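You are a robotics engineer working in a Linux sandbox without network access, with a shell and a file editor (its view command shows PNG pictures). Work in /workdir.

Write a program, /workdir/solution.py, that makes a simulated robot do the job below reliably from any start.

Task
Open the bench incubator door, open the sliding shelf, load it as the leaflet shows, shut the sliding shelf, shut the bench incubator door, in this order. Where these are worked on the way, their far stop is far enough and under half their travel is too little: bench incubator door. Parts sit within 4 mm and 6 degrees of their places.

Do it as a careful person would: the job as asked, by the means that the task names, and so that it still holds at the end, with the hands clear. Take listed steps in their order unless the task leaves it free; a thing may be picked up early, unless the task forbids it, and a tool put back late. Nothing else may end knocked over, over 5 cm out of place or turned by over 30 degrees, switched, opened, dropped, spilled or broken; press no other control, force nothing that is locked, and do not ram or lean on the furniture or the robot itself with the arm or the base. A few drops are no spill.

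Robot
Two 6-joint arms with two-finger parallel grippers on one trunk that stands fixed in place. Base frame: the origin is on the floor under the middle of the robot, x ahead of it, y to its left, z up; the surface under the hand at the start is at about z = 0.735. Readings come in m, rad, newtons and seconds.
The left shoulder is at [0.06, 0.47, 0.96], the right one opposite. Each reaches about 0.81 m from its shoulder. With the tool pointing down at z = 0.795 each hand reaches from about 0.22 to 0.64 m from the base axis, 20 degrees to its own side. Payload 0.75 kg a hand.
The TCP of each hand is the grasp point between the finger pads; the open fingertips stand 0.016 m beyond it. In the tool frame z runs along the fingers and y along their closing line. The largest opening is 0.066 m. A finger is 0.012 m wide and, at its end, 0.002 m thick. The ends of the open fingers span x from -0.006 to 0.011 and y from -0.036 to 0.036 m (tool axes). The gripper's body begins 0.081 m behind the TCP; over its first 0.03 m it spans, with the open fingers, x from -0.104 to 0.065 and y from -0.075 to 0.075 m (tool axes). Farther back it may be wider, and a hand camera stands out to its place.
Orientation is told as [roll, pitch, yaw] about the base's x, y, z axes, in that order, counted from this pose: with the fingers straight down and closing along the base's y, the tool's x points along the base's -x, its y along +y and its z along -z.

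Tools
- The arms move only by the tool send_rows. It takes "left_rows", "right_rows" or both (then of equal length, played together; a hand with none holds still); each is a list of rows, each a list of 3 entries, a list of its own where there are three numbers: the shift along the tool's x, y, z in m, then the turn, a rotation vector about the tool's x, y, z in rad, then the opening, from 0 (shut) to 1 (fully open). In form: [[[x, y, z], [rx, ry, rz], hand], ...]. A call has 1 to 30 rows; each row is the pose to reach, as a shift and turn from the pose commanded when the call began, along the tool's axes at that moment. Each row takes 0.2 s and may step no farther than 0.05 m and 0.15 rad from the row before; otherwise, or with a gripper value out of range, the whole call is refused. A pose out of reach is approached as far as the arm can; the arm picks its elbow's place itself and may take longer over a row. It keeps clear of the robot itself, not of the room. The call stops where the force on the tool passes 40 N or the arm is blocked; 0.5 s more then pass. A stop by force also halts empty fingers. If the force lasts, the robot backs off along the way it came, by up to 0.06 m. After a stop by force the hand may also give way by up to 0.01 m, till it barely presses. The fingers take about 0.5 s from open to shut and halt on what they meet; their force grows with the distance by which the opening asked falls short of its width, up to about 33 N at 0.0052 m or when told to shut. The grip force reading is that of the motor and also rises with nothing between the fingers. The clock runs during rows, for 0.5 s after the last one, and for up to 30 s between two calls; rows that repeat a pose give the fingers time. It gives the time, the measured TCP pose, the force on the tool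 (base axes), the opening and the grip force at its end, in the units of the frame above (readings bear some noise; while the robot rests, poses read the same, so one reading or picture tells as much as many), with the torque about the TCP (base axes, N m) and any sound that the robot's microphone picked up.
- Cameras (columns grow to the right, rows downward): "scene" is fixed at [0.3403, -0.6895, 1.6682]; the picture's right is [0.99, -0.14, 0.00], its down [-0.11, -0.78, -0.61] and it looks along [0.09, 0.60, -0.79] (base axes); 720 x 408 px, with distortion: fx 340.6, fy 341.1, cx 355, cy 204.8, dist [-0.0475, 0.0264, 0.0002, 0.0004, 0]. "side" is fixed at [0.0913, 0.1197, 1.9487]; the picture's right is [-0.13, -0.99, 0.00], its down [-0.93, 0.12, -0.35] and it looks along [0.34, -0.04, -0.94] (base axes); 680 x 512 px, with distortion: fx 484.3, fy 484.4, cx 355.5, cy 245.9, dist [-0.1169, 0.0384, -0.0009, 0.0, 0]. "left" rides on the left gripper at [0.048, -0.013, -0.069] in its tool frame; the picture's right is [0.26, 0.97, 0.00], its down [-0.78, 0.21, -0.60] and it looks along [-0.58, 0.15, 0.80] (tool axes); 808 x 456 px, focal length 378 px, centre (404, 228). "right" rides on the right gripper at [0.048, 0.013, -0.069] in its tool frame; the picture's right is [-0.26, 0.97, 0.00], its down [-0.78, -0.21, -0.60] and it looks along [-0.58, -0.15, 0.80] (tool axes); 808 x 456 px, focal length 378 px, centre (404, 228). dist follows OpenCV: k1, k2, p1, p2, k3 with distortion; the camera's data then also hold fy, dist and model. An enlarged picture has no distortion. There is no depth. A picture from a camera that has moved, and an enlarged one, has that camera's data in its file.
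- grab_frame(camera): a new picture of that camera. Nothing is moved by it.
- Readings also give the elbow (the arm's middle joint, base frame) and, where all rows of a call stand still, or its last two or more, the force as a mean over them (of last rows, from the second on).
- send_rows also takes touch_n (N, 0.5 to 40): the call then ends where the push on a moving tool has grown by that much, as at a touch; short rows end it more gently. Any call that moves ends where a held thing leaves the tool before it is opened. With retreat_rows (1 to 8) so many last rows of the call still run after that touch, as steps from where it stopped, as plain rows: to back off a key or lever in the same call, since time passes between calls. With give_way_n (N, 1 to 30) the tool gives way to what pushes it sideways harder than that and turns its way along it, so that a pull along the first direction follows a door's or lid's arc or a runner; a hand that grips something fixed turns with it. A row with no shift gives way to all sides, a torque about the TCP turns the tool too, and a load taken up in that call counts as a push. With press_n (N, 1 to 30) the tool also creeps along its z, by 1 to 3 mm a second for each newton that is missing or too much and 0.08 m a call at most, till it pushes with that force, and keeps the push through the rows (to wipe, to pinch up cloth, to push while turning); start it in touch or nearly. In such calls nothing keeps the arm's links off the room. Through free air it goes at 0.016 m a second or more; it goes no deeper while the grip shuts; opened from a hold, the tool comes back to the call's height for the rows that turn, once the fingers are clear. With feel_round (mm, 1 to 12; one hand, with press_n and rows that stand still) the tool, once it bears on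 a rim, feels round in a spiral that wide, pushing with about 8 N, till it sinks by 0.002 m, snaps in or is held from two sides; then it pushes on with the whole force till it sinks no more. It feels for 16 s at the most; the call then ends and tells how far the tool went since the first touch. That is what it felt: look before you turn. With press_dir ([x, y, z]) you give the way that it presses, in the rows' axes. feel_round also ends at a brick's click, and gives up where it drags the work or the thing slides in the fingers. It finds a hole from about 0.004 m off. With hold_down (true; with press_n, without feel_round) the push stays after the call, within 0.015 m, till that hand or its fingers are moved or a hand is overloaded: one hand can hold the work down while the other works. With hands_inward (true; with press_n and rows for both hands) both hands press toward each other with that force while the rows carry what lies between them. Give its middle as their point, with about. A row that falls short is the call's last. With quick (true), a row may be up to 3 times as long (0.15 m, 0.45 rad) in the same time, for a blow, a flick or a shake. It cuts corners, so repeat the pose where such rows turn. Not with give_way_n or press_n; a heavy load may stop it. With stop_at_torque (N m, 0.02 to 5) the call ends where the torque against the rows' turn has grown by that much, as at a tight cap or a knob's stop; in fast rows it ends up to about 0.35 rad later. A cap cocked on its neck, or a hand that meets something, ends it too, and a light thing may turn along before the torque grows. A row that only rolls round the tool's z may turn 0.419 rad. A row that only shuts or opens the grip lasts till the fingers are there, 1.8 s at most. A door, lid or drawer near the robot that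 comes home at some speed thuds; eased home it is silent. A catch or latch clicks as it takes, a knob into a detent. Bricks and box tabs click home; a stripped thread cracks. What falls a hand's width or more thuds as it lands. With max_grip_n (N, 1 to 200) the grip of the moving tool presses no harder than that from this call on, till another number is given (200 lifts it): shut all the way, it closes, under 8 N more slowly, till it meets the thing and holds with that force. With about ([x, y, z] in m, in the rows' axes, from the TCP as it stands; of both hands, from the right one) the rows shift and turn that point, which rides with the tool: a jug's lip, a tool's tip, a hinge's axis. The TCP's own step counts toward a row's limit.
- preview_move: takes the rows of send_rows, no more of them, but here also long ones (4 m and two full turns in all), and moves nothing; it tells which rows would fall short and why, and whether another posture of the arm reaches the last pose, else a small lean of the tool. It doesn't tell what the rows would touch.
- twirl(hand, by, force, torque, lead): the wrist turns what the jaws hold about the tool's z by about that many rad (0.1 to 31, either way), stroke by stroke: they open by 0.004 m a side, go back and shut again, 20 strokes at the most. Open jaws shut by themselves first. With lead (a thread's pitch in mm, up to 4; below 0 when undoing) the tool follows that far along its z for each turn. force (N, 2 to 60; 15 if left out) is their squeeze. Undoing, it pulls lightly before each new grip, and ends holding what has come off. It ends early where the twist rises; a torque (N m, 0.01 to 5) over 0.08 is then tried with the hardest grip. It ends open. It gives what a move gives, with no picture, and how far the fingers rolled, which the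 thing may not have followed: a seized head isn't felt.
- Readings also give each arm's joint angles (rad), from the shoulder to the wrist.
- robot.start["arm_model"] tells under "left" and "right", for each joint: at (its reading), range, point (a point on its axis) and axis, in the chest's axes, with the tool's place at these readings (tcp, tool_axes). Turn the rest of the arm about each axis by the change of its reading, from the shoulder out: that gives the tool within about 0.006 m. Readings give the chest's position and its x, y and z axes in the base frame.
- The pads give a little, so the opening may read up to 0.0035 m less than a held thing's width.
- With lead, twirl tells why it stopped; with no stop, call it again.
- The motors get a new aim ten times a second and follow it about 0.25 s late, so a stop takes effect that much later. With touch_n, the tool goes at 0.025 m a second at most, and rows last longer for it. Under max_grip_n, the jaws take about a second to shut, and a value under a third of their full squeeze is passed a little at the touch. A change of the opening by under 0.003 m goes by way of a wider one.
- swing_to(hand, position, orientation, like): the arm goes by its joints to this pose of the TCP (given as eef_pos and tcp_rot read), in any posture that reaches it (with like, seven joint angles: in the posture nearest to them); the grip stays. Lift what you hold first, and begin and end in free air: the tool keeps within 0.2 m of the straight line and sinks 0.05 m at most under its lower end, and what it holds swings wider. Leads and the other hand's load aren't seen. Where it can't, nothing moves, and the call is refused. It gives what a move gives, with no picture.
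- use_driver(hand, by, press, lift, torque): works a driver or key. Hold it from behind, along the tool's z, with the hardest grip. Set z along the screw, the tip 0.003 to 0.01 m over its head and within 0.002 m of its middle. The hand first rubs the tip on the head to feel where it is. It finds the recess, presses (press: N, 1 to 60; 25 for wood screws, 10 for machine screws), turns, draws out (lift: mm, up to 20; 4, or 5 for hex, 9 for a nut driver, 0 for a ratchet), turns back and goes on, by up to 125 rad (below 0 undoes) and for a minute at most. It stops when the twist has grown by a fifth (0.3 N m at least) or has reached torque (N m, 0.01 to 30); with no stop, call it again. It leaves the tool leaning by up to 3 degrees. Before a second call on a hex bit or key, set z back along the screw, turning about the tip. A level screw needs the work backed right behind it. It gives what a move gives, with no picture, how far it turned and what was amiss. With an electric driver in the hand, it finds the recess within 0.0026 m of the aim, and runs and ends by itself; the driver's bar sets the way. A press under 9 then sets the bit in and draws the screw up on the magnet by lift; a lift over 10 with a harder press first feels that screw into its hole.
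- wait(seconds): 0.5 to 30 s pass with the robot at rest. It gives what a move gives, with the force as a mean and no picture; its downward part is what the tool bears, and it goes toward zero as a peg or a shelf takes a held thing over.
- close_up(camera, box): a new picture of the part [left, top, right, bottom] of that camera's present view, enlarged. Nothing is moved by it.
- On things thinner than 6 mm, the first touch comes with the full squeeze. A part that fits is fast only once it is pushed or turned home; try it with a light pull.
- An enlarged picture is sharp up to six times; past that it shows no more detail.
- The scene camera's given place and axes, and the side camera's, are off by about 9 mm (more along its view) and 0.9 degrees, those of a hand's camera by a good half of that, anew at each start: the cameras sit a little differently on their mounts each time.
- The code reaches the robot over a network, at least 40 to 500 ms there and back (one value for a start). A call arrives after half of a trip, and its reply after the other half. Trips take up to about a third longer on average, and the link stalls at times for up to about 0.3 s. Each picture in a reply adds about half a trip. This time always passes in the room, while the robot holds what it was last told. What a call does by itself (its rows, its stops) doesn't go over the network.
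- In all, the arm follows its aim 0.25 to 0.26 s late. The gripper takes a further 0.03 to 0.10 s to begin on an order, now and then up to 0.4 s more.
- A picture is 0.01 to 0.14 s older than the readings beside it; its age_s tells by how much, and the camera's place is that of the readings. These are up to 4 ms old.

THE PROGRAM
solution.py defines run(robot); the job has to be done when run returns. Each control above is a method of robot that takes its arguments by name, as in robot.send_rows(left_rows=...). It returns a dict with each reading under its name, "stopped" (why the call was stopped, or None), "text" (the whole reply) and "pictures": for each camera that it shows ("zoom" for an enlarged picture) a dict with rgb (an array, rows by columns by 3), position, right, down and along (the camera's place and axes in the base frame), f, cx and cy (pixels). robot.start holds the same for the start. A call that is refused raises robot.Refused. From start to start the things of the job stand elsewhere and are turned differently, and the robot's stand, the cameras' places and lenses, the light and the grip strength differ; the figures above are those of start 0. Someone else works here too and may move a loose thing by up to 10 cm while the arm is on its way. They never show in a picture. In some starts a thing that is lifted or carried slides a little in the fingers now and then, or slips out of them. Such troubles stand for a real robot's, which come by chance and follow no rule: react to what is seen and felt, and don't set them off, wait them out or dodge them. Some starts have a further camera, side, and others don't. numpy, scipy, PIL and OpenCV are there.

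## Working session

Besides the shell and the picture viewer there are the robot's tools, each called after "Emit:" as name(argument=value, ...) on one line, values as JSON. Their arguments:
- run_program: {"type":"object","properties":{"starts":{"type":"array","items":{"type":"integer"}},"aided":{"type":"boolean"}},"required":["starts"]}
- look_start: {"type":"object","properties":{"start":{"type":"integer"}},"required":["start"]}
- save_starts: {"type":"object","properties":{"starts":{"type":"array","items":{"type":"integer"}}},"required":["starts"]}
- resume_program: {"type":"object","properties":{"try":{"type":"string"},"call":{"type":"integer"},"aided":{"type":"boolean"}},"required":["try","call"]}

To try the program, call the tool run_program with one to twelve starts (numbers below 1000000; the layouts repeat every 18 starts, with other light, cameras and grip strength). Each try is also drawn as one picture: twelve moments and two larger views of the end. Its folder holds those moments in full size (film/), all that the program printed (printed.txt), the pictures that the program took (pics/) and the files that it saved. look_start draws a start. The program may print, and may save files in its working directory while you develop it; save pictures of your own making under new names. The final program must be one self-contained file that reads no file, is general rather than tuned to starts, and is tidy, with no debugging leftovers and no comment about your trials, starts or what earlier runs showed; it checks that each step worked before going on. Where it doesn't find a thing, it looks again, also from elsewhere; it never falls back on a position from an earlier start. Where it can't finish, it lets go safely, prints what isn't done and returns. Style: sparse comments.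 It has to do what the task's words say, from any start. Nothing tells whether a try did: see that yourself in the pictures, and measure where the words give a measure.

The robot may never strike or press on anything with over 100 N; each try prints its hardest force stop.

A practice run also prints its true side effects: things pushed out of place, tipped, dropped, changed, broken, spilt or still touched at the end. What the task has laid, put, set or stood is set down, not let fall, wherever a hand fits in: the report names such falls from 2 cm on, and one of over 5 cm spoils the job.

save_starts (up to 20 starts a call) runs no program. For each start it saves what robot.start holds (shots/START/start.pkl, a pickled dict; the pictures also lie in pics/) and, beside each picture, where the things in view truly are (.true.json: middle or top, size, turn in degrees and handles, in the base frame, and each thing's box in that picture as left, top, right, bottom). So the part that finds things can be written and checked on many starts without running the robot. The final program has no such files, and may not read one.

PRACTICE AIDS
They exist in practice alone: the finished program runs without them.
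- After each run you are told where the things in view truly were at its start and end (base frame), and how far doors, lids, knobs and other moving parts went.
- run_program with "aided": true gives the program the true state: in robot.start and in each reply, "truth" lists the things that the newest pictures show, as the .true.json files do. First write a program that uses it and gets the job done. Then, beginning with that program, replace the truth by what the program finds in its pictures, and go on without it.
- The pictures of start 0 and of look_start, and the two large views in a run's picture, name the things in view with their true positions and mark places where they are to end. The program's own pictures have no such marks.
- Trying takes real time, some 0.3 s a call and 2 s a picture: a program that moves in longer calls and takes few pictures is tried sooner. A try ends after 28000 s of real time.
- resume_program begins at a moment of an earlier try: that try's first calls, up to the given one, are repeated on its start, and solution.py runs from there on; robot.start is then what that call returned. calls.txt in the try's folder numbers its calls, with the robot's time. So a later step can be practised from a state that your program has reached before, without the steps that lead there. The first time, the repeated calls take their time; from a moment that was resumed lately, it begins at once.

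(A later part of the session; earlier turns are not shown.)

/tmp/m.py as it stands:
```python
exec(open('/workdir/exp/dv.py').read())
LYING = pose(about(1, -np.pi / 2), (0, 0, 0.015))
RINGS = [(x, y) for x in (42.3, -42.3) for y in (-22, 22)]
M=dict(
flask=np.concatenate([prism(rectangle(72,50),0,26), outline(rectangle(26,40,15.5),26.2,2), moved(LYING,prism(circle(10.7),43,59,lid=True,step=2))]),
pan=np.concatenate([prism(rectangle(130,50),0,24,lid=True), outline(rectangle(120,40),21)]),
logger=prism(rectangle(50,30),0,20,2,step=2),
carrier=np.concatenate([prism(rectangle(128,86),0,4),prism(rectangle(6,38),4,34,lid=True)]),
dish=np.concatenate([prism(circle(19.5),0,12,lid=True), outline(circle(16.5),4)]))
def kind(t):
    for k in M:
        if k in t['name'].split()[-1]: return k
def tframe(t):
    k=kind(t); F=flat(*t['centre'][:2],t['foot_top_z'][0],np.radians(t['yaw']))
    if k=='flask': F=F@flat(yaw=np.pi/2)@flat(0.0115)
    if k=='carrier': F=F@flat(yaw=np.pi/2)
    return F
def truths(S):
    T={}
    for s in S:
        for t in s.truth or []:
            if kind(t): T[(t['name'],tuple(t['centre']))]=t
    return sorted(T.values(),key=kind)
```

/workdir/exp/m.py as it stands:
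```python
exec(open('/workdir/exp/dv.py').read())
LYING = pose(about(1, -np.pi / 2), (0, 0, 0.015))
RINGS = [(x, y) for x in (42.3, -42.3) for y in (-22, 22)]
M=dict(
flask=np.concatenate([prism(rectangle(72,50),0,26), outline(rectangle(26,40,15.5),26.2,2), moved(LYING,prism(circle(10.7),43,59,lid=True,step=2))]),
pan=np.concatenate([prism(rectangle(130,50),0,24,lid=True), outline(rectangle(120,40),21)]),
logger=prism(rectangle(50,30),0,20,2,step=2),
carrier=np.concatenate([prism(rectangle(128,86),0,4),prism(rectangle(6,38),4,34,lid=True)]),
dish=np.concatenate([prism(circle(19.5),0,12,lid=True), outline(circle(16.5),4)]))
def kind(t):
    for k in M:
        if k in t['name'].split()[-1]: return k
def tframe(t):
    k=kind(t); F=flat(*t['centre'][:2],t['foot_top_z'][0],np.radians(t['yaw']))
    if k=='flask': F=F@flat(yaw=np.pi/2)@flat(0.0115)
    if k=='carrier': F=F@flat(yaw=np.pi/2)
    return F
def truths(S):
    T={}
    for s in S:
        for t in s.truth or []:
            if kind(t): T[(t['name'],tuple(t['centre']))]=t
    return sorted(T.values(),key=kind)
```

```bash
cd /workdir; ./lg 023_start1 | grep -v 'aim\|reach' | cut -c1-220 | sed -n 1,140p; cat exp/tc.py; ls runs/023_start1 | head -30
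```

```text
[1] ==== STEP 0 looking over the bench t 1.1 cpu 0
[80] fingers left 0.95 [-0.2 -0.4 0.6 -0.1 -0.2 1.5]
[80] fingers right 0.94 [-0.4 -0.6 0.6 0.2 0.5 -1.9]
[80] cabinet 403 0.5037 0.0438 0.5382 1817 [515.6 46. 729.] -0.4113
[80] found pan [(0.42, 0.52), (0.34, 0.08)]
[80] found carrier [(0.63, 0.68), (0.3, 0.08)]
[80] found logger [(0.49, 0.4), (0.3, 0.15)]
[80] found dish [(0.47, 0.63), (0.44, 0.56), (0.46, 0.55), (0.5, 0.5), (0.33, 0.17)]
[80] found orange flask [(0.57, 0.65), (0.55, 0.65), (0.62, 0.63), (0.29, 0.13)]
[80] found blue flask [(0.64, 0.63), (0.55, 0.6), (0.6, 0.58), (0.23, 0.15)]
[80] cabinet 403 0.5055 0.0448 0.5015 1819 [514.1 46.3 731.5] -0.3477
[80] found pan [(0.43, 0.51), (0.34, 0.08)]
[80] found carrier [(0.64, 0.68), (0.31, 0.08)]
[80] found logger [(0.52, 0.4), (0.29, 0.16)]
[80] found dish [(0.48, 0.63), (0.44, 0.55), (0.47, 0.54), (0.5, 0.49), (0.32, 0.16)]
[80] found orange flask [(0.57, 0.6), (0.6, 0.6), (0.61, 0.6), (0.31, 0.13)]
[80] found blue flask [(0.64, 0.59), (0.61, 0.55), (0.6, 0.54), (0.25, 0.08)]
[81] ==== STEP 1 making room for the door t 188.2 cpu 42
[81] MOVE pan left 41 (50, 0, 12, 0.25, 0, 0.0, 0.0) [346.7 -24.1] (([375., 550.]), 0.0)
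[83] fit pan 1 0.93 108 [0.6 -2.6 0.6 -0. 0. 7.8] off [-2.6, -2.0, 1.6] 0.6deg tilt0
[87] fit pan 2 0.62 192 [-0. 0.4 -0.5 0. -0. 0.1] off [-2.6, -2.4, 1.2] 0.6deg tilt0
[89] gripped pan 0.0496 0.05
[91] load pan 0.88 88 [-4.6 -0.3 -1.4 0.4 -4.8 -2.3] 0.0496 [-7.0, -1.9, 1.3] 0.6deg tilt0
[97] load pan 0.83 84 [3.5 0.9 4.4 0.7 9.8 -2.7] 0.0496 [1.1, -1.5, -1.0] -0.0deg tilt0
[99] down -0.0669
[103] ==== STEP 2 opening the door t 240.7 cpu 46
[109] door [59.9 59.9] [-4.5, 19.9, -1.4]
[115] see door 0.57 90 [59.9 60.3] [60.0, 0.0]
[120] door [78. 77.9] [2.9, 17.6, -1.4]
[121] door [78.7 78.6] [1.4, 15.6, -2.2]
[122] door [79.4 79.] [3.9, 20.7, -2.9]
[123] door [80.1 79.4] [4.1, 23.2, -4.1]
[124] door [80.8 79.8] [3.7, 25.6, -7.4]
[130] see door 0.54 127 [79.8 79.1] [79.6, 0.0, 7.0]
[131] ==== STEP 3 making room for the shelf t 299.9 cpu 48
[132] ==== STEP 4 opening the shelf t 302.1 cpu 49
[142] shelf 0.193 0.1917 [8.3, -17.6, -5.0]
[143] shelf 0.198 0.1928 [14.6, -22.9, -8.5]
[144] shelf 0.202 0.1933 [19.4, -26.5, -9.7]
[156] shelf 3 0.41 1655 [-3.2 -1.1 1.5] [-1. -1.1 -2.1] [79.6, 0.1955]
[157] ==== STEP 5 loading one pan t 357.1 cpu 50
[157] MOVE pan left 8 (50, 0, 12, 0, 0, 0.0, 0.0) [377.6 551.] (([424.6, 134.7]), 1.57)
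[161] fit pan 1 0.63 104 [-1.8 -0.5 -0.9 -0. 0. -6.2] off [-0.3, -1.6, -1.1] -0.0deg tilt0
[163] fit pan 2 0.48 188 [-0.1 -0.3 -0.5 -0. 0. 1.5] off [-0.4, -1.9, -1.6] 0.1deg tilt0
[166] gripped pan 0.0495 0.05
[168] load pan 0.75 82 [-1. 0.5 0.7 0.5 2.8 -4.1] 0.0495 [0.4, -1.8, -2.9] -0.1deg tilt0
[173] load pan 0.84 82 [1. -0.2 -1.4 0.1 13.7 -4.6] 0.0495 [-0.4, -1.5, -2.0] 0.1deg tilt1
[175] down 0.6511
[178] MOVE pan left 0 (2.4, 64, 24, 0.52, 1, 1.6, 0.0) [426.3 134.1] None
[182] fit pan 1 0.87 108 [-1.4 0.3 1.1 9.8 1.6 -5.4] off [-0.6, -2.1, -0.4] -0.0deg tilt0
[184] fit pan 2 0.7 160 [-0.2 -0.2 -1.2 7. 0.1 -0.4] off [-0.4, -2.2, -1.6] -0.0deg tilt0
[189] gripped pan 0.0023 0.0024
[191] load pan 0.91 63 [-1.4 -0.2 0.4 -58.1 43.3 18.4] 0.0026 [-0.3, -1.8, -1.0] 0.7deg tilt3
[194] load pan 0.9 63 [-0. 0. -0. -7.1 -1.3 1.] 0.0026 [0.4, -2.5, -1.7] 0.1deg tilt3
[196] load pan 0.9 63 [0. -0. 0.1 0.9 1. 2.1] 0.0026 [0.1, -1.9, -0.7] -0.1deg tilt4
[198] load pan 0.8 62 [-0.1 -0.1 0.2 1.9 -1.8 3.7] 0.0026 [0.1, -2.4, -1.6] -0.4deg tilt3
[201] load pan 0.89 60 [-0. -0. 0. -4.7 -1.6 -0.1] 0.0026 [0.1, -2.1, -1.8] 0.1deg tilt3
[203] load pan 0.9 62 [-0. -0. -0. -3.9 -1.5 -1.5] 0.0026 [0.0, -2.1, -1.6] 0.1deg tilt4
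[207] dipped 0.0075 [-0.8 0.2 1.1]
[217] shelf 2 0.39 633 [-0.6 0. -0.] [-1.8 -1.1 -2.1] [79.6, 0.1953]
[217] CHECK 0.93 214 [-0.1 1.5 0.9 16.9 17.4 -3.5] [-1.7, -1.2, -0.2] -0.0deg tilt0 seat [-0.1, -0.5, -2.1] 0.1deg tilt0 err [-1.7 -0.6 1.9] 2.4631
[218] ==== STEP 6 loading one logger t 457.8 cpu 53
[218] MOVE logger right 87 (50, 0, 15, -0.25, 0, 1.6, 0.0) [549.2 -282.4] (([265., 50.]), 0.0)
[222] fit logger 1 0.86 160 [-1.2 0.7 0.3 -0. -0. 2.4] off [-3.4, 0.7, -0.2] 0.1deg tilt0
[224] fit logger 2 0.65 334 [-0.4 -0. -0.7 0. -0. -1.3] off [-3.2, 0.9, -0.9] -0.0deg tilt0
[227] gripped logger 0.0488 0.05
[229] load logger 0.57 167 [-0.1 -0.1 -3.8 0.8 -4.2 -2.2] 0.0488 [-3.1, 1.4, -0.0] -0.0deg tilt1
[235] load logger 0.62 167 [-0.1 0.1 0.2 0.5 -2. -0.5] 0.0488 [-1.4, 1.5, 0.8] 0.4deg tilt1
[238] down 1.1669
[241] MOVE logger left 54 (50, 0, 15, -0.25, 0, 1.6, 0.0) [265.6 49.8] (([275., 150.]), 0.0)
[245] fit logger 1 0.42 160 [-0.3 -2.8 0.4 -0. 0. 7.1] off [-1.7, -0.8, 1.8] 0.6deg tilt0
[248] fit logger 2 0.47 338 [0.5 -0.6 -2. 0. 0. -4.3] off [-1.2, -1.4, -0.2] 0.3deg tilt0
[250] gripped logger 0.0486 0.05
[252] load logger 0.53 166 [0.9 -0.1 -1. -0.1 -19.1 2.] 0.0486 [-0.3, -3.2, 0.4] 0.0deg tilt0
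[258] load logger 0.67 165 [0.1 0. -0.4 -0.4 13.4 2.4] 0.0486 [-0.7, -3.5, 0.8] -0.5deg tilt1
[261] down 0.9756
[264] MOVE logger left 30 (50, 0, 15, -0.75, 0, 1.6, 0.0) [276.7 147.2] None
[268] fit logger 1 0.8 169 [-0.2 -0.1 -0.1 0. 0. 0.8] off [-1.3, -2.6, 0.9] 0.1deg tilt0
[272] fit logger 2 0.38 347 [-0.3 -0.3 -0.5 0. -0. 8.9] off [-1.0, -2.3, 0.4] 0.6deg tilt0
[274] gripped logger 0.0488 0.05
[276] load logger 0.12 146 [2.2 0. 6.6 0.8 85.2 -0.6] 0.0488 [-0.1, -4.3, -6.2] 0.3deg tilt0
[281] load logger 0.49 135 [-0.3 -0.2 0.1 4.1 -19.5 -7.2] 0.0488 [-0.8, -2.1, -1.6] 0.7deg tilt1
[283] load logger 0.33 132 [-0.5 -0.3 -1. 3. 102.6 -2.6] 0.0488 [-1.7, -2.1, -0.5] 0.1deg tilt1
[287] dipped 0.007 [-0.6 -0.1 1.2]
[299] shelf 2 0.38 376 [1.3 -0. 0.] [-0.9 -1.1 -2.1] [79.6, 0.1949]
[299] CHECK 0.51 346 [0.4 -0.7 0.1 -23.3 6.1 2.3] [-0.5, -1.4, -0.7] -0.1deg tilt0 seat [0.2, -0.9, -2.1] 0.1deg tilt0 err [-0.7 -0.5 1.3] 1.8538
[300] ==== STEP 7 loading one carrier t 627.8 cpu 66
[300] MOVE carrier right 24 (6, 0, 20, -0.25, 0, 1.6, 0.0) [275.9 -304.6] (([255., 25.]), 1.57)
[305] fit carrier 1 0.84 142 [0.1 0. -1.6 0. 0. 2.] off [-4.0, 1.7, -0.8] -0.3deg tilt0
[308] fit carrier 2 0.69 186 [-0.2 0.1 0.5 0. 0. 0.3] off [-4.2, 1.6, -0.3] -0.3deg tilt0
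[310] gripped carrier 0.005 0.006
[312] load carrier 0.64 34 [-0.5 0.2 -1.2 -1. -2.4 0.2] 0.005 [-3.8, 1.4, 0.9] -0.2deg tilt0
[314] REPLY ['heard: thud', 'stopped in row 11 (right hand): the held thing left the tool; the commanded pose is now the measured one']
[314] !!!! RETRY the right arm was stopped: stopped in row 11 (right hand): the held thing left the tool; the commanded pose is now the measured one
[328] shelf 3 0.43 1416 [-0.2 -0.1 0.3] [-1.2 -1.2 -1.8] [79.6, 0.1948]
[342] SEEK carrier [287.1 -291.9] 4 [(([294.2, -287.5, 734.2]), 0.71, 576, '[-3.9, 1.8, -0.8] -0.1deg tilt0')]
[342] MOVE carrier right 23 (6, 0, 20, -0.25, 0, 1.6, 0.0) [294.2 -287.5] (([255., 25.]), 1.57)
[345] fit carrier 1 0.92 144 [0.2 -0.2 -0.1 0. 0. 1.2] off [-3.6, 1.9, -0.9] -0.0deg tilt0
[347] fit carrier 2 0.76 188 [-0.1 0.2 0.6 0. 0. 0.3] off [-3.8, 1.9, -0.3] 0.0deg tilt0
[349] gripped carrier 0.0052 0.006
[351] load carrier 0.69 34 [0.7 0.1 -1.6 -0.4 -5.1 0.2] 0.0052 [-2.0, 1.8, 1.4] -0.4deg tilt0
[357] load carrier 0.69 34 [0.1 0. 0. 0.1 -1. 0.5] 0.0052 [-0.4, 1.8, 1.6] 0.1deg tilt0
[360] down 1.3113
[363] MOVE carrier left 0 (6, 0, 20, 0, 0, 1.6, 0.0) [255.7 26.1] None
[367] fit carrier 1 0.72 144 [-3.5 1.3 -1.3 0. 0. 7.3] off [-2.5, -1.3, 1.4] -0.4deg tilt0
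[370] fit carrier 2 0.59 229 [-0.4 -0. -1.2 -0. 0. -2.3] off [-2.5, -1.8, 0.2] -0.5deg tilt0
[375] gripped carrier 0.0052 0.006
[377] load carrier 0.71 76 [1.3 0.2 -1.4 -2. -7.5 -0.6] 0.0052 [0.3, -2.9, 1.4] 0.3deg tilt0
[384] load carrier 0.72 76 [-0. -0.2 0. 1.1 -2.4 -0.7] 0.0052 [-0.5, -1.9, 0.5] -0.2deg tilt0
[388] load carrier 0.67 76 [-0. -0. -0. 0.6 2.1 -0.1] 0.0052 [-0.1, -2.3, -0.4] 0.5deg tilt0
[393] dipped 0.006 [-0.6 0.5 1.8]
[402] shelf 2 0.47 606 [-0.2 0. -0.] [-1.7 -1.2 -1.8] [79.5, 0.1945]
[402] CHECK 0.52 282 [-0.3 0. -0.9 -41.7 -24.2 -4.1] [-1.8, -0.2, -1.0] 0.2deg tilt0 seat [-0.7, -1.3, -1.8] 0.3deg tilt0 err [-1. 0.9 0.8] 2.8819
[403] ==== STEP 8 loading one dish t 852.5 cpu 79
[403] MOVE dish right 51 (38.5, 0, 10, 0.15, 0, 0.0, 0.0) [296. -443.5] (([235., 25.]), 0.0)
[407] fit dish 1 0.68 96 [0.9 0.2 -0.2 0. 0. 0.] off [-4.2, 2.1, 0.1] 0.0deg tilt0
[409] fit dish 2 0.69 192 [0. -0. -0.4 -0. 0. -0.] off [-4.3, 2.0, -0.3] 0.0deg tilt0
[411] gripped dish 0.0375 0.0385
[413] load dish 0.53 86 [0.1 0. -0.3 -0. -7. -0.] 0.0375 [-4.5, 2.3, 0.4] 0.0deg tilt0
[418] load dish 0.52 85 [-0.2 -0.1 0.1 0. 1.5 0.] 0.0375 [-1.2, 2.6, 0.1] 0.0deg tilt0
[420] down 0.3647
[423] MOVE dish left 14 (38.5, 0, 11, -0.45, 0, 0.0, 0.0) [232.3 26.9] None
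[427] MISSES? dish 0.32 96 [-0. 0. 0.2] [-0.6, 2.9, 0.7] 0.0deg tilt0
[427] fit dish 1 0.33 96 [0.4 -4.5 -0.2 0. -0. -0.] off [-1.3, -1.6, 0.5] 0.0deg tilt0
[430] fit dish 1 0.37 100 [0.8 -4.1 0.2 -0. 0. -0.] off [-0.8, -1.3, 0.9] 0.0deg tilt0
[435] fit dish 2 0.36 200 [-0.5 0.5 -0.5 0. -0. -0.] off [-0.4, -1.8, 0.4] 0.0deg tilt0
[440] gripped dish 0.0374 0.0385
[442] load dish 0.36 88 [-1.1 0.1 -0.7 -0.9 2.3 0.4] 0.0374 [-0.1, -2.0, 0.5] 0.0deg tilt1
[448] load dish 0.48 88 [0.6 -0. 0.3 -0.9 -35.5 0.5] 0.0374 [-0.3, -1.2, -2.2] 0.0deg tilt1
[452] load dish 0.35 88 [0. -0.1 -0.3 -0.6 8.1 0.2] 0.0374 [-0.5, -2.0, -1.5] 0.0deg tilt1
[455] dipped 0.0032 [0.3 -0.5 0.9]
[463] shelf 2 0.44 337 [0.3 -0. -0.] [-1.6 -1.2 -1.8] [79.5, 0.1943]
[463] CHECK 0.32 196 [-0.5 -1.1 0.7 -14.4 -0.1 -0.] [-1.3, -2.0, -0.4] 0.0deg tilt0 seat [-1.4, -0.4, -1.8] 0.0deg tilt0 err [0. -1.6 1.4] 1.8161
[464] ==== STEP 9 loading one dish t 994.6 cpu 96
[464] MOVE dish right 83 (38.5, 0, 10, 0, 0, 0.0, 0.0) [420.9 -222.4] (([245., 25.]), 0.0)
[468] fit dish 1 0.78 96 [0.9 0.3 -0.5 -0. 0. -0.] off [-3.6, 1.1, -1.4] 0.0deg tilt0
[470] fit dish 2 0.63 192 [0.1 -0. 0.5 -0. -0. -0.] off [-3.5, 1.1, -0.9] 0.0deg tilt0
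[473] gripped dish 0.0373 0.0385
[475] load dish 0.59 87 [-0.8 0. -0.5 -0. -5.2 0.] 0.0373 [-3.0, 1.8, -0.4] 0.0deg tilt0
[481] load dish 0.43 84 [0. 0.1 -0.4 -0.1 12.4 0.] 0.0373 [-1.3, 2.4, 0.2] 0.0deg tilt1
# tc.py RUN first last : per-call hand poses/forces and montage of pictures
exec(open('/workdir/exp/m.py').read())
d=sys.argv[1]; a,b=int(sys.argv[2]),int(sys.argv[3]); A,S=load(d); st,L=loadrun('/workdir/runs/'+d)
base=int(open(f'/workdir/runs/{d}/dbg.txt').read().split(']')[0][1:]); base*=base>1
np.set_printoptions(precision=0)
for n in range(a,b+1):
    e=L[n-1-base]; h='right' if 'right' in str(e['args'])[:30] else 'left'; arm=A[h=='right']; arm.link.readings=e['read']
    if e['name']=='grab_frame': print(n,'pic',[t['now'] for t in e['reply'].get('truth') or [] if 'now' in t])
    else: print(n,e['name'][:5],h[0],arm.tool[:3,3]*1e3,arm.tool[:3,2]*100,np.array(e['read'][h+'_wrist_force']),round(arm.gap*1e3,1))
ims=[cv2.putText(cv2.resize(s.rgb,None,fx=.6,fy=.6,interpolation=cv2.INTER_AREA),str(s.call+base),(4,16),0,.6,(0,255,0)) for s in S if a<=s.call+base<=b]
if ims: save(grid(ims[:9],3))
cal.pkl
calls.txt
dbg.txt
film
film.png
log.pkl
pics
printed.txt
solution.py
state_103_240.7.pkl
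state_1123_2762.8.pkl
state_131_299.9.pkl
state_132_302.1.pkl
state_157_357.1.pkl
state_218_457.8.pkl
state_300_627.8.pkl
state_403_852.5.pkl
state_464_994.6.pkl
state_81_188.2.pkl
```

```bash
cd /workdir; ./lg 023_start1 | grep -v 'aim\|reach' | cut -c1-220 | sed -n 141,156p; python3 exp/tc.py 023_start1 484 510 | grep pic | head -20; cat exp/m.py exp/dv.py exp/fb.py exp/ss.py
```

```text
[483] down 0.6233
[486] MOVE dish left 41 (38.5, 0, 11, -0.45, 0, 0.0, 0.0) [245.5 27.5] None
[491] MISSES? dish 0.32 96 [0. -0. 0.2] [-3.5, 0.5, 2.2] 0.0deg tilt0
[491] fit dish 1 0.32 96 [2.7 -1.1 -0.7 -0. -0. 0.] off [-1.7, -1.7, 1.5] 0.0deg tilt0
[493] MISSES? dish 0.25 100 [-0.1 0. 0.2] [-3.5, 0.5, 2.2] 0.0deg tilt0
[493] fit dish 1 0.28 100 [2.2 -0.8 -1.1 0. 0. 0.] off [-1.9, -1.2, 1.1] 0.0deg tilt0
[493] !!!! RETRY the dish is not where it was
[503] shelf 3 0.41 1411 [0.6 0.1 0.3] [-1.1 -1.1 -1.5] [79.5, 0.1941]
[513] SEEK dish [245.5 27.5] 4 []
[522] SEEK dish [300. 40.] 4 []
[533] SEEK dish [300. -140.] 4 []
[542] SEEK dish [300. 220.] 4 []
[552] SEEK dish [480. 40.] 4 []
[561] SEEK dish [480. -140.] 4 []
[572] SEEK dish [480. 220.] 4 []
[581] SEEK dish [300. -320.] 4 []
491 pic [79.5, 0.1941]
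493 pic [79.5, 0.1941]
499 pic [79.5, 0.1941]
501 pic [79.5, 0.1941]
503 pic [79.5, 0.1941]
505 pic [79.5, 0.1941]
508 pic [79.5, 0.1941]
510 pic [79.5, 0.1941]
exec(open('/workdir/exp/dv.py').read())
LYING = pose(about(1, -np.pi / 2), (0, 0, 0.015))
RINGS = [(x, y) for x in (42.3, -42.3) for y in (-22, 22)]
M=dict(
flask=np.concatenate([prism(rectangle(72,50),0,26), outline(rectangle(26,40,15.5),26.2,2), moved(LYING,prism(circle(10.7),43,59,lid=True,step=2))]),
pan=np.concatenate([prism(rectangle(130,50),0,24,lid=True), outline(rectangle(120,40),21)]),
logger=prism(rectangle(50,30),0,20,2,step=2),
carrier=np.concatenate([prism(rectangle(128,86),0,4),prism(rectangle(6,38),4,34,lid=True)]),
dish=np.concatenate([prism(circle(19.5),0,12,lid=True), outline(circle(16.5),4)]))
def kind(t):
    for k in M:
        if k in t['name'].split()[-1]: return k
def tframe(t):
    k=kind(t); F=flat(*t['centre'][:2],t['foot_top_z'][0],np.radians(t['yaw']))
    if k=='flask': F=F@flat(yaw=np.pi/2)@flat(0.0115)
    if k=='carrier': F=F@flat(yaw=np.pi/2)
    return F
def truths(S):
    T={}
    for s in S:
        for t in s.truth or []:
            if kind(t): T[(t['name'],tuple(t['centre']))]=t
    return sorted(T.values(),key=kind)
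import sys,glob,pickle,os,time,json
sys.path.insert(0,'/workdir/exp')
from base import loadrun
for f in sorted(glob.glob('/workdir/src/[a-y]_*.py')): exec(compile(open(f).read(),f,'exec'))
np.set_printoptions(precision=2,suppress=True,linewidth=190)
def dbg(*a): print(*a)
def off(*a): return ''
class FR:
    def __init__(s,st): s.start=st
def mkarms(st):
    link=Link(FR(st)); return link,[Arm(link,h) for h in ('left','right')]
def start(s=4): return pickle.load(open(f'/workdir/shots/{s}/start.pkl','rb'))
def load(d,cal=None):
    d=glob.glob(f'/workdir/runs/{d}')[0]; st,L=loadrun(d)
    if 'arm_model' not in st or 'left' not in st['pictures'] or 'right' not in st['pictures']: st=start(4)
    link,A=mkarms(st); f=cal or d+'/cal.pkl'
    if os.path.exists(f):
        c=pickle.load(open(f,'rb'))
        for a in A: a.offsets,a.mount,a.given_mount=c[a.name]
    S=[]
    for n,e in enumerate(L):
        for c,p in e['reply']['pictures'].items():
            if e['args']['camera'] not in ('left','right'): continue
            link.readings=e['read']; s=Shot(A[e['args']['camera']=='right'],p); s.truth=e['reply'].get('truth'); s.call=n+1; s.file=p['file']; S.append(s)
    return A,S
def cat(ims,ax=1):
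    m=max(i.shape[1-ax] for i in ims)
    return np.concatenate([np.pad(i,((0,(m-i.shape[0])*ax),(0,(m-i.shape[1])*(1-ax)),(0,0))) for i in ims],ax)
def grid(ims,n): return cat([cat(ims[i:i+n]) for i in range(0,len(ims),n)],0)
def save(im,n='a'): cv2.imwrite(f'/workdir/v/{n}.png',im[...,::-1])
def ortho(p,F,ax,val,a,b,res,g=0.01,gam=1):
    o=[[1,2],[0,2],[1,0]][ax]
    A=np.arange(a[0],a[1],res*np.sign(a[1]-a[0])); B=np.arange(b[0],b[1],res*np.sign(b[1]-b[0]))
    X=np.zeros((len(B),len(A),3)); X[...,ax]=val; X[...,o[0]]=A[None]; X[...,o[1]]=B[:,None]
    u=p.project(carry(F,X)).astype(np.float32); im=cv2.remap((255*(p.rgb/255.)**gam).astype(np.uint8),u[...,0],u[...,1],cv2.INTER_CUBIC); G=im.copy()
    for V,k in ((A,0),(B,1)):
        for t in np.arange(np.ceil(V.min()/g),V.max()/g)*g:
            i=int(np.abs(V-t).argmin())
            if k: G[i]=(0,255,0); cv2.putText(im,f'{t*1e3:.0f}',(0,i-1),0,.35,(0,255,255))
            else: G[:,i]=(0,255,0); cv2.putText(im,f'{t*1e3:.0f}',(i+1,9),0,.35,(0,255,255))
    return cv2.addWeighted(im,.8,G,.2,0)
def visible(shot,edges,blockers=join()):
    facing = (edges[:, 2:4] * (shot.eye - edges[:, :1])).sum(2) > 0
    seen = edges[np.where(edges[:, 4, 0] > 0, facing[:, 0] != facing[:, 1], facing.any(1))]
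    seen = seen[shot.shows(seen[:, 0], blockers)]
    ac=unit(np.cross(seen[:,1],unit(seen[:,0]-shot.eye))); ac*=np.where((ac*(seen[:,2]+seen[:,3])).sum(1,keepdims=True)<0,-1,1)
    return shot.project(seen[:,0]+ac*seen[:,4,1:2])
def overlay(shot,edges,size=400,blockers=join(),full=False,gam=.8):
    u=visible(shot,edges,blockers); al=shot.project(edges[:,0])
    if full or not len(u): c=np.array([404,228.]); k=size/808; W,H=size,size*456//808
    else:
        al=np.clip(al,0,[808,456]); c=(al.min(0)+al.max(0))/2; k=size/(np.ptp(al,axis=0).max()*1.25+10); W=H=size
    M=np.array([[k,0,W/2-k*c[0]],[0,k,H/2-k*c[1]]]); im=cv2.warpAffine((255*(shot.rgb/255.)**gam).astype(np.uint8),M,(W,H),flags=cv2.INTER_CUBIC)
    for p in u*k+M[:,2]: cv2.circle(im,tuple((p*16).astype(int)),12,(0,255,0),-1,cv2.LINE_AA,4)
    return im
exec(open('/workdir/exp/m.py').read())
R=[]
link,A=mkarms(start(4))
for d in sorted(glob.glob('runs/023*')):
    st,L=pickle.load(open(d+'/log.pkl','rb'))
    for n,e in enumerate(L):
        if e['name']!='send_rows' or e['reply'].get('stopped'): continue
        a=A['right_rows' in e['args']]; link.readings=e['read']; q=a.q
        R.append([q[2]-a.crook,q[4],norm(np.array(e['read'][a.name+'_wrist_force'])),norm((a.frames(q)[1][5]-a.shoulder)[:2])])
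R=np.array(R)
for c,bins in((0,[.2,.4,.5,.6,.7,.8,.9,1,1.2,1.5,2,2.3,3]),(1,[0,.4,.5,.7,1,3])):
  for lo,hi in itertools.pairwise(bins):
    m=(R[:,c]>lo)&(R[:,c]<=hi)
    if m.any(): print(c,lo,m.sum(),np.percentile(R[m,2],[50,90,98,100]).round())
exec(open('/workdir/exp/m.py').read())
def bench_of(f):
    st=pickle.load(open(glob.glob(f)[0],'rb')); b=Bench(st['bench']['cabinet']); vars(b).update(st['bench'])
    b.things=[Thing({k.name:k for k in STOCK}[n],f) for n,f in st['things']]; return b
if __name__=='__main__':
  A,S=load('021_start4'); b=bench_of('runs/021_start4/state_576*')
  for end,k in ((486,2),(515,2),(575,2),(684,3)):
    sh=[s for s in S if s.call+423<=end][-k:]
    print(end,[(round((f.frame-b.deck)[0,3]*1e3,1),round(f.support,2)) for f in [Fit(SHELF_EDGES,b.deck@flat(x),sh,[.003,0,0,0,0,0],carry(b.cabinet,CABINET)) if 0 else (lambda g:(g.slide(b.deck@flat(x)),Fit(SHELF_EDGES,g.deck,sh,[.003,0,0,0,0,0],g.solids()))[1])(copy.deepcopy(b)) for x in np.arange(-.015,.03,.006)]].__repr__().replace('np.float64',''))
  b.slide(b.deck@flat(.0035))
  save(grid([overlay(s,moved(b.deck,SHELF_EDGES),808,b.solids(),True) for s in sh[:2]],2))
```

View /workdir/v/a.png

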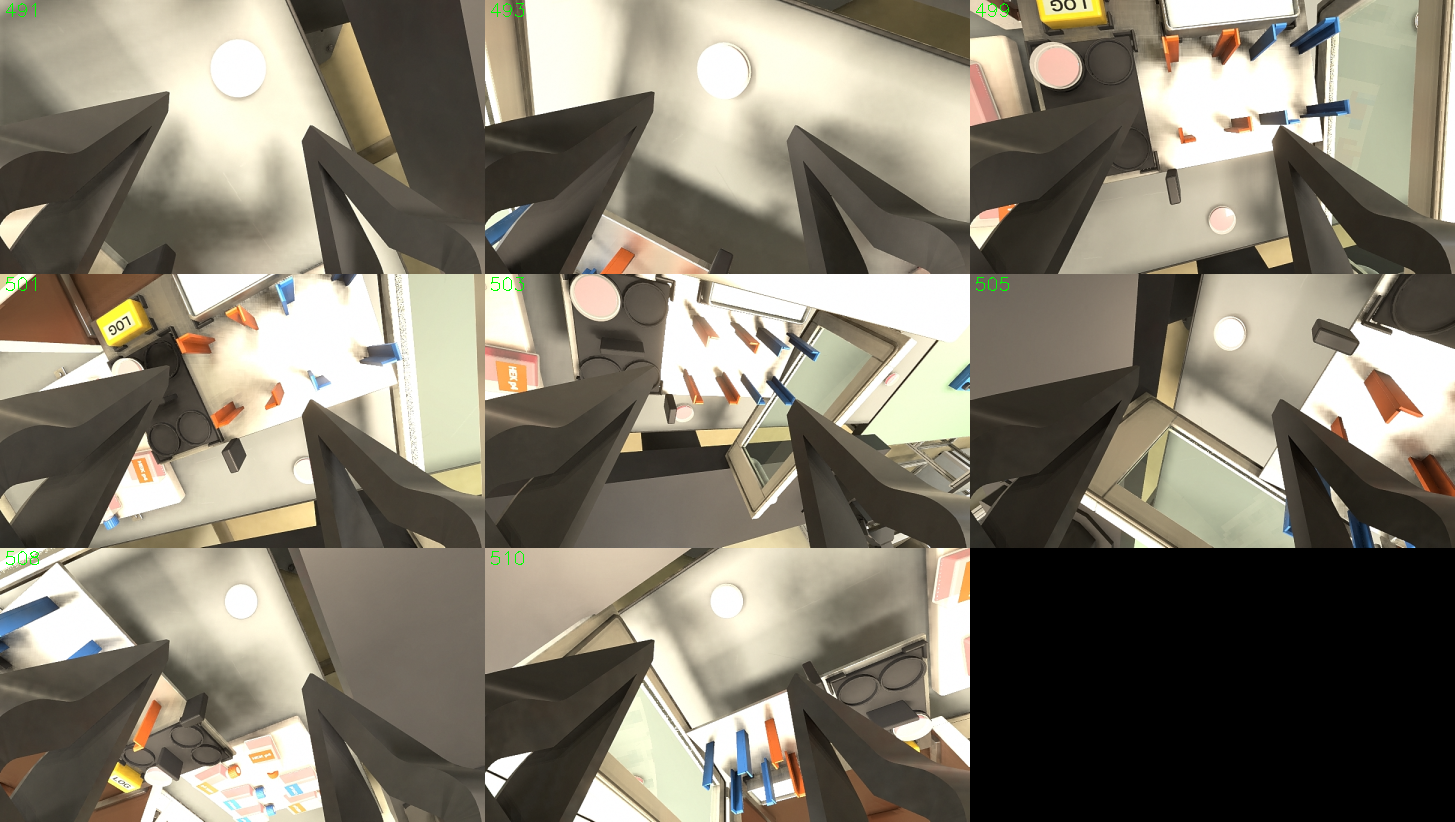

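```bash
cd /workdir; ./lg 023_start2 | grep -v 'aim\|reach' | cut -c1-200 | awk '/STEP 12/{p=1} p' | head -90; python3 exp/tc.py 023_start2 630 690 | grep -c pic
```

```text
[514] ==== STEP 12 loading one orange flask t 1099.8 cpu 112
[514] MOVE orange flask left 26 (21, -51, 15, -0.35, 0, 0.0, 0) [335.2 236.3] None
[518] fit orange flask 1 0.79 177 [-0.1 0.9 0.9 0. 0. -1.7] off [0.6, -0.2, 0.6] 0.2deg tilt0
[521] fit orange flask 2 0.63 326 [-0. -0.1 -0.4 -0. -0. -1.3] off [0.6, -0.2, 0.2] 0.2deg tilt0
[523] gripped orange flask 0.0197 0.021
[525] load orange flask 0.26 27 [-0.5 0.1 1.2 0.1 138.8 -0.1] 0.0197 [0.6, 0.2, -6.0] 0.8deg tilt1
[529] load orange flask 0.52 26 [-0.3 0.1 0.5 0.1 24.8 0.1] 0.0197 [0.9, -0.3, -2.7] 1.1deg tilt1
[531] load orange flask 0.47 26 [-0.1 0.1 0.2 -0.1 -1.1 -0.] 0.0197 [0.7, -0.3, -2.3] 1.2deg tilt2
[533] dipped 0.0605 [-0.2 1.4 51.2]
[534] lowered [1.8 1.4 -0.5]
[542] shelf 2 0.49 508 [0.6 0. 0.] [0.2 -0.1 -1.3] [79.5, 0.1936]
[542] CHECK 0.71 334 [-1.5 0.1 1.3 11.1 1.5 -9.9] [0.9, -0.7, -0.4] 0.7deg tilt0 seat [0.8, -1.8, -1.3] 1.1deg tilt0 err [0.1 1.2 0.8] 1.5724
[543] ==== STEP 13 loading one orange flask t 1163.2 cpu 116
[543] MOVE orange flask left 3 (50, 8, 20, -0.25, 1, 0.0, 0.0) [455.1 250.3] None
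[546] fit orange flask 1 0.74 181 [-0.5 0.6 0.1 0. -0. 0.2] off [0.3, -0.2, 0.5] -0.2deg tilt0
[548] fit orange flask 2 0.64 368 [-0.2 -0.2 0.3 0. -0. -0.2] off [0.1, -0.4, 0.9] -0.2deg tilt0
[550] gripped orange flask 0.0487 0.05
[552] load orange flask 0.63 177 [0.6 0.1 0.1 0.6 12.9 -2.8] 0.0487 [-0.6, -0.0, 1.1] 0.3deg tilt0
[556] load orange flask 0.62 177 [-0. -0. -0.1 0.1 -4.3 0.3] 0.0487 [0.1, -1.1, -0.8] 0.1deg tilt1
[558] load orange flask 0.63 177 [0. -0. -0. 0.5 1.3 0.2] 0.0487 [0.1, -1.2, -0.6] 0.3deg tilt1
[561] dipped 0.0345 [-0.1 1. 25.9]
[562] lowered [1.2 -1. 3.4]
[570] shelf 2 0.36 690 [-0.1 -0. -0.] [-0.1 -0.1 -1.3] [79.5, 0.1935]
[570] CHECK 0.66 297 [-1. 1.3 -2.7 6.2 2.9 13.3] [-0.1, -0.7, -0.7] -0.1deg tilt0 seat [-0.3, -0.8, -1.3] -0.9deg tilt0 err [0.2 -0.1 0.5] 0.7912
[571] ==== STEP 14 loading one orange flask t 1216.7 cpu 119
[571] MOVE orange flask left 14 (21, -51, 15, 0, 0, 0.0, 0) [336.8 402.] None
[574] fit orange flask 1 0.72 187 [-0.3 0.1 -0.3 0. -0. -0.2] off [0.2, -0.5, 0.1] 0.2deg tilt0
[576] fit orange flask 2 0.54 322 [0.1 -0. 1.1 0. -0. -6.4] off [0.2, -0.4, 1.2] -0.2deg tilt0
[579] gripped orange flask 0.0197 0.021
[581] load orange flask 0.54 27 [-1.4 0.3 0.5 -0. 4.8 -0.4] 0.0197 [0.1, -0.7, 0.1] -0.9deg tilt0
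[585] load orange flask 0.56 26 [-0.1 0.1 0.1 -0. 13.8 -0.1] 0.0195 [0.5, -1.4, -2.3] -0.7deg tilt1
[587] load orange flask 0.14 19 [-5.8 -0. -2.4 0. -29.2 0.] 0.0195 [6.4, -0.7, 1.2] -0.7deg tilt1
[591] dipped 0.0085 [-0.4 0.8 -0.6]
[600] shelf 2 0.43 538 [0.1 0. -0.] [-0. -0.1 -1.3] [79.5, 0.1934]
[600] CHECK 0.73 351 [-0.8 -0.3 1.1 -23. -20.7 6.3] [0.5, -1.3, -1.0] 0.2deg tilt0 seat [1.8, -1.8, -1.3] 0.1deg tilt0 err [-1.3 0.5 0.2] 0.6811
[601] ==== STEP 15 loading one blue flask t 1275.1 cpu 121
[601] MOVE blue flask left 64 (21, -51, 15, -0.45, 0, 0.0, -0.55) [462.3 394.9] None
[605] fit blue flask 1 0.8 179 [-0.3 -0. 0.6 0. -0. 0.4] off [-0.5, -0.3, 1.5] 0.6deg tilt0
[608] fit blue flask 2 0.54 331 [0.1 0.3 -0.5 0. -0. -10.3] off [-0.4, 0.0, 0.9] -0.0deg tilt0
[610] gripped blue flask 0.0197 0.021
[612] load blue flask 0.58 30 [-1.1 0.1 0.5 0. 9.1 0.1] 0.0196 [-0.6, 0.5, -0.2] 0.6deg tilt2
[618] load blue flask 0.48 30 [-1.5 0.2 1.8 0.2 57.5 0.1] 0.0195 [2.1, 1.0, 0.5] 1.8deg tilt7
[620] load blue flask 0.5 30 [-0.1 0.1 0. 0. 17.6 -0.1] 0.0195 [1.3, 0.4, -0.5] 1.6deg tilt5
[626] dipped 0.0605 [-0.2 -1.6 56.1]
[627] lowered [9.1 -7. 38.3]
[629] load blue flask 0.31 22 [-3.1 0.2 -4.9 -0.1 -24.5 -0.] 0.0196 [1.2, 1.4, -1.2] 1.8deg tilt39
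[632] dipped 0.0605 [-0.3 0.9 49.7]
[633] lowered [0.9 -7.8 18.7]
[635] load blue flask 0.33 17 [-4.4 0.3 -7.7 -0. -7.7 -0.] 0.0193 [1.5, 1.3, -4.4] 4.3deg tilt60
[638] dipped 0.0605 [-0.7 0.1 50.2]
[639] lowered [1.3 -1.6 5.1]
[645] MISSES? blue flask 0.31 147 [-0.1 0. 0.2] [1.3, -3.2, -11.1] 1.6deg tilt57
[647] MISSES? blue flask 0.25 157 [-0. 0. 0.2] [1.3, -3.2, -11.1] 1.6deg tilt57
[647] shelf 2 0.3 405 [-2.2 -0. -0.] [-0.1 -0.1 -1.3] [79.6, 0.1955]
[647] CHECK 0.31 307 [0.6 2.9 6.4 32.9 32.8 -36.3] [0.1, -0.3, -4.4] -0.5deg tilt57 seat [-0.2, -1.1, -16.3] 1.1deg tilt57 err [0.4 1.2 12.2] 13.3211
[647] MOVE blue flask right 54 (21, -51, 15, -0.7, 0, 0.0, -0.65) [415.1 -95.9] None
[651] MISSES? blue flask 0.27 178 [-0. 0. 0.2] [0.1, -0.3, -4.4] -0.5deg tilt57
[651] fit blue flask 1 0.34 179 [-2.7 -0.2 -1.3 10. 61.3 0.8] off [-1.7, -0.6, -5.0] -0.4deg tilt57
[654] fit blue flask 2 0.3 313 [-0. 0.3 1.2 -0.7 14.8 -23.9] off [-1.4, -0.1, -3.6] -1.8deg tilt57
[656] gripped blue flask 0.0199 0.021
[658] load blue flask 0.27 50 [-1.1 0.4 -3.3 -0.6 90.7 -0.3] 0.0196 [-3.7, -0.5, -4.5] -5.4deg tilt55
[661] load blue flask 0.29 50 [-0.9 0.6 -3.4 -0.5 86.2 -0.1] 0.0196 [-3.2, -1.4, -5.1] 1.6deg tilt57
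[663] load blue flask 0.26 50 [-0.9 0.3 -3.4 -0.5 94.2 -0.2] 0.0192 [-3.2, -1.8, -5.1] 1.2deg tilt58
[668] dipped 0.0605 [0.7 -2.2 56.2]
[669] lowered [8.7 -3. 19.4]
[672] load blue flask 0.24 45 [-4.2 0.1 -5.6 -0.2 19.4 -0.1] 0.0195 [0.1, -7.7, -16.4] 25.4deg tilt66
[674] dipped 0.0605 [-0.4 -2. 50.9]
[675] lowered [5.9 -1. 4.3]
[682] MISSES? blue flask 0.03 174 [-0.1 -0. 0.2] [1.4, -5.1, -26.5] 22.6deg tilt62
[684] shelf 2 0.25 494 [1.2 0. 0.] [-0.2 -0.1 -1.3] [79.6, 0.1942]
[684] CHECK 0.12 348 [6.8 -5.5 -0.8 6.2 50.2 -9.7] [10.0, -10.7, -26.7] 22.1deg tilt62 seat [-3.0, -4.1, -30.3] 23.1deg tilt62 err [13.1 -6.3 4.] 5.1635
[696] SEEK blue flask [428.9 -103.1] 4 []
[706] SEEK blue flask [480. -140.] 4 []
[716] SEEK blue flask [300. -140.] 4 []
[725] SEEK blue flask [480. 40.] 4 []
[734] SEEK blue flask [300. 40.] 4 []
[743] SEEK blue flask [480. -320.] 4 []
[753] SEEK blue flask [300. -320.] 4 []
[762] SEEK blue flask [480. 220.] 4 []
[771] SEEK blue flask [300. 220.] 4 []
[781] SEEK blue flask [480. -500.] 4 []
[790] SEEK blue flask [300. -500.] 4 []
[801] SEEK blue flask [480. 400.] 4 []
[809] SEEK blue flask [300. 400.] 4 []
[820] SEEK blue flask [480. 580.] 4 []
[828] SEEK blue flask [300. 580.] 4 []
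[828] !!!! RETRY the blue flask cannot be found
[837] shelf 3 0.43 1236 [1.1 -0. -0.3] [0.3 -0.1 -1.6] [79.5, 0.1936]
[846] SEEK blue flask [430. -103.1] 4 []
[856] SEEK blue flask [480. -140.] 4 []
13
```

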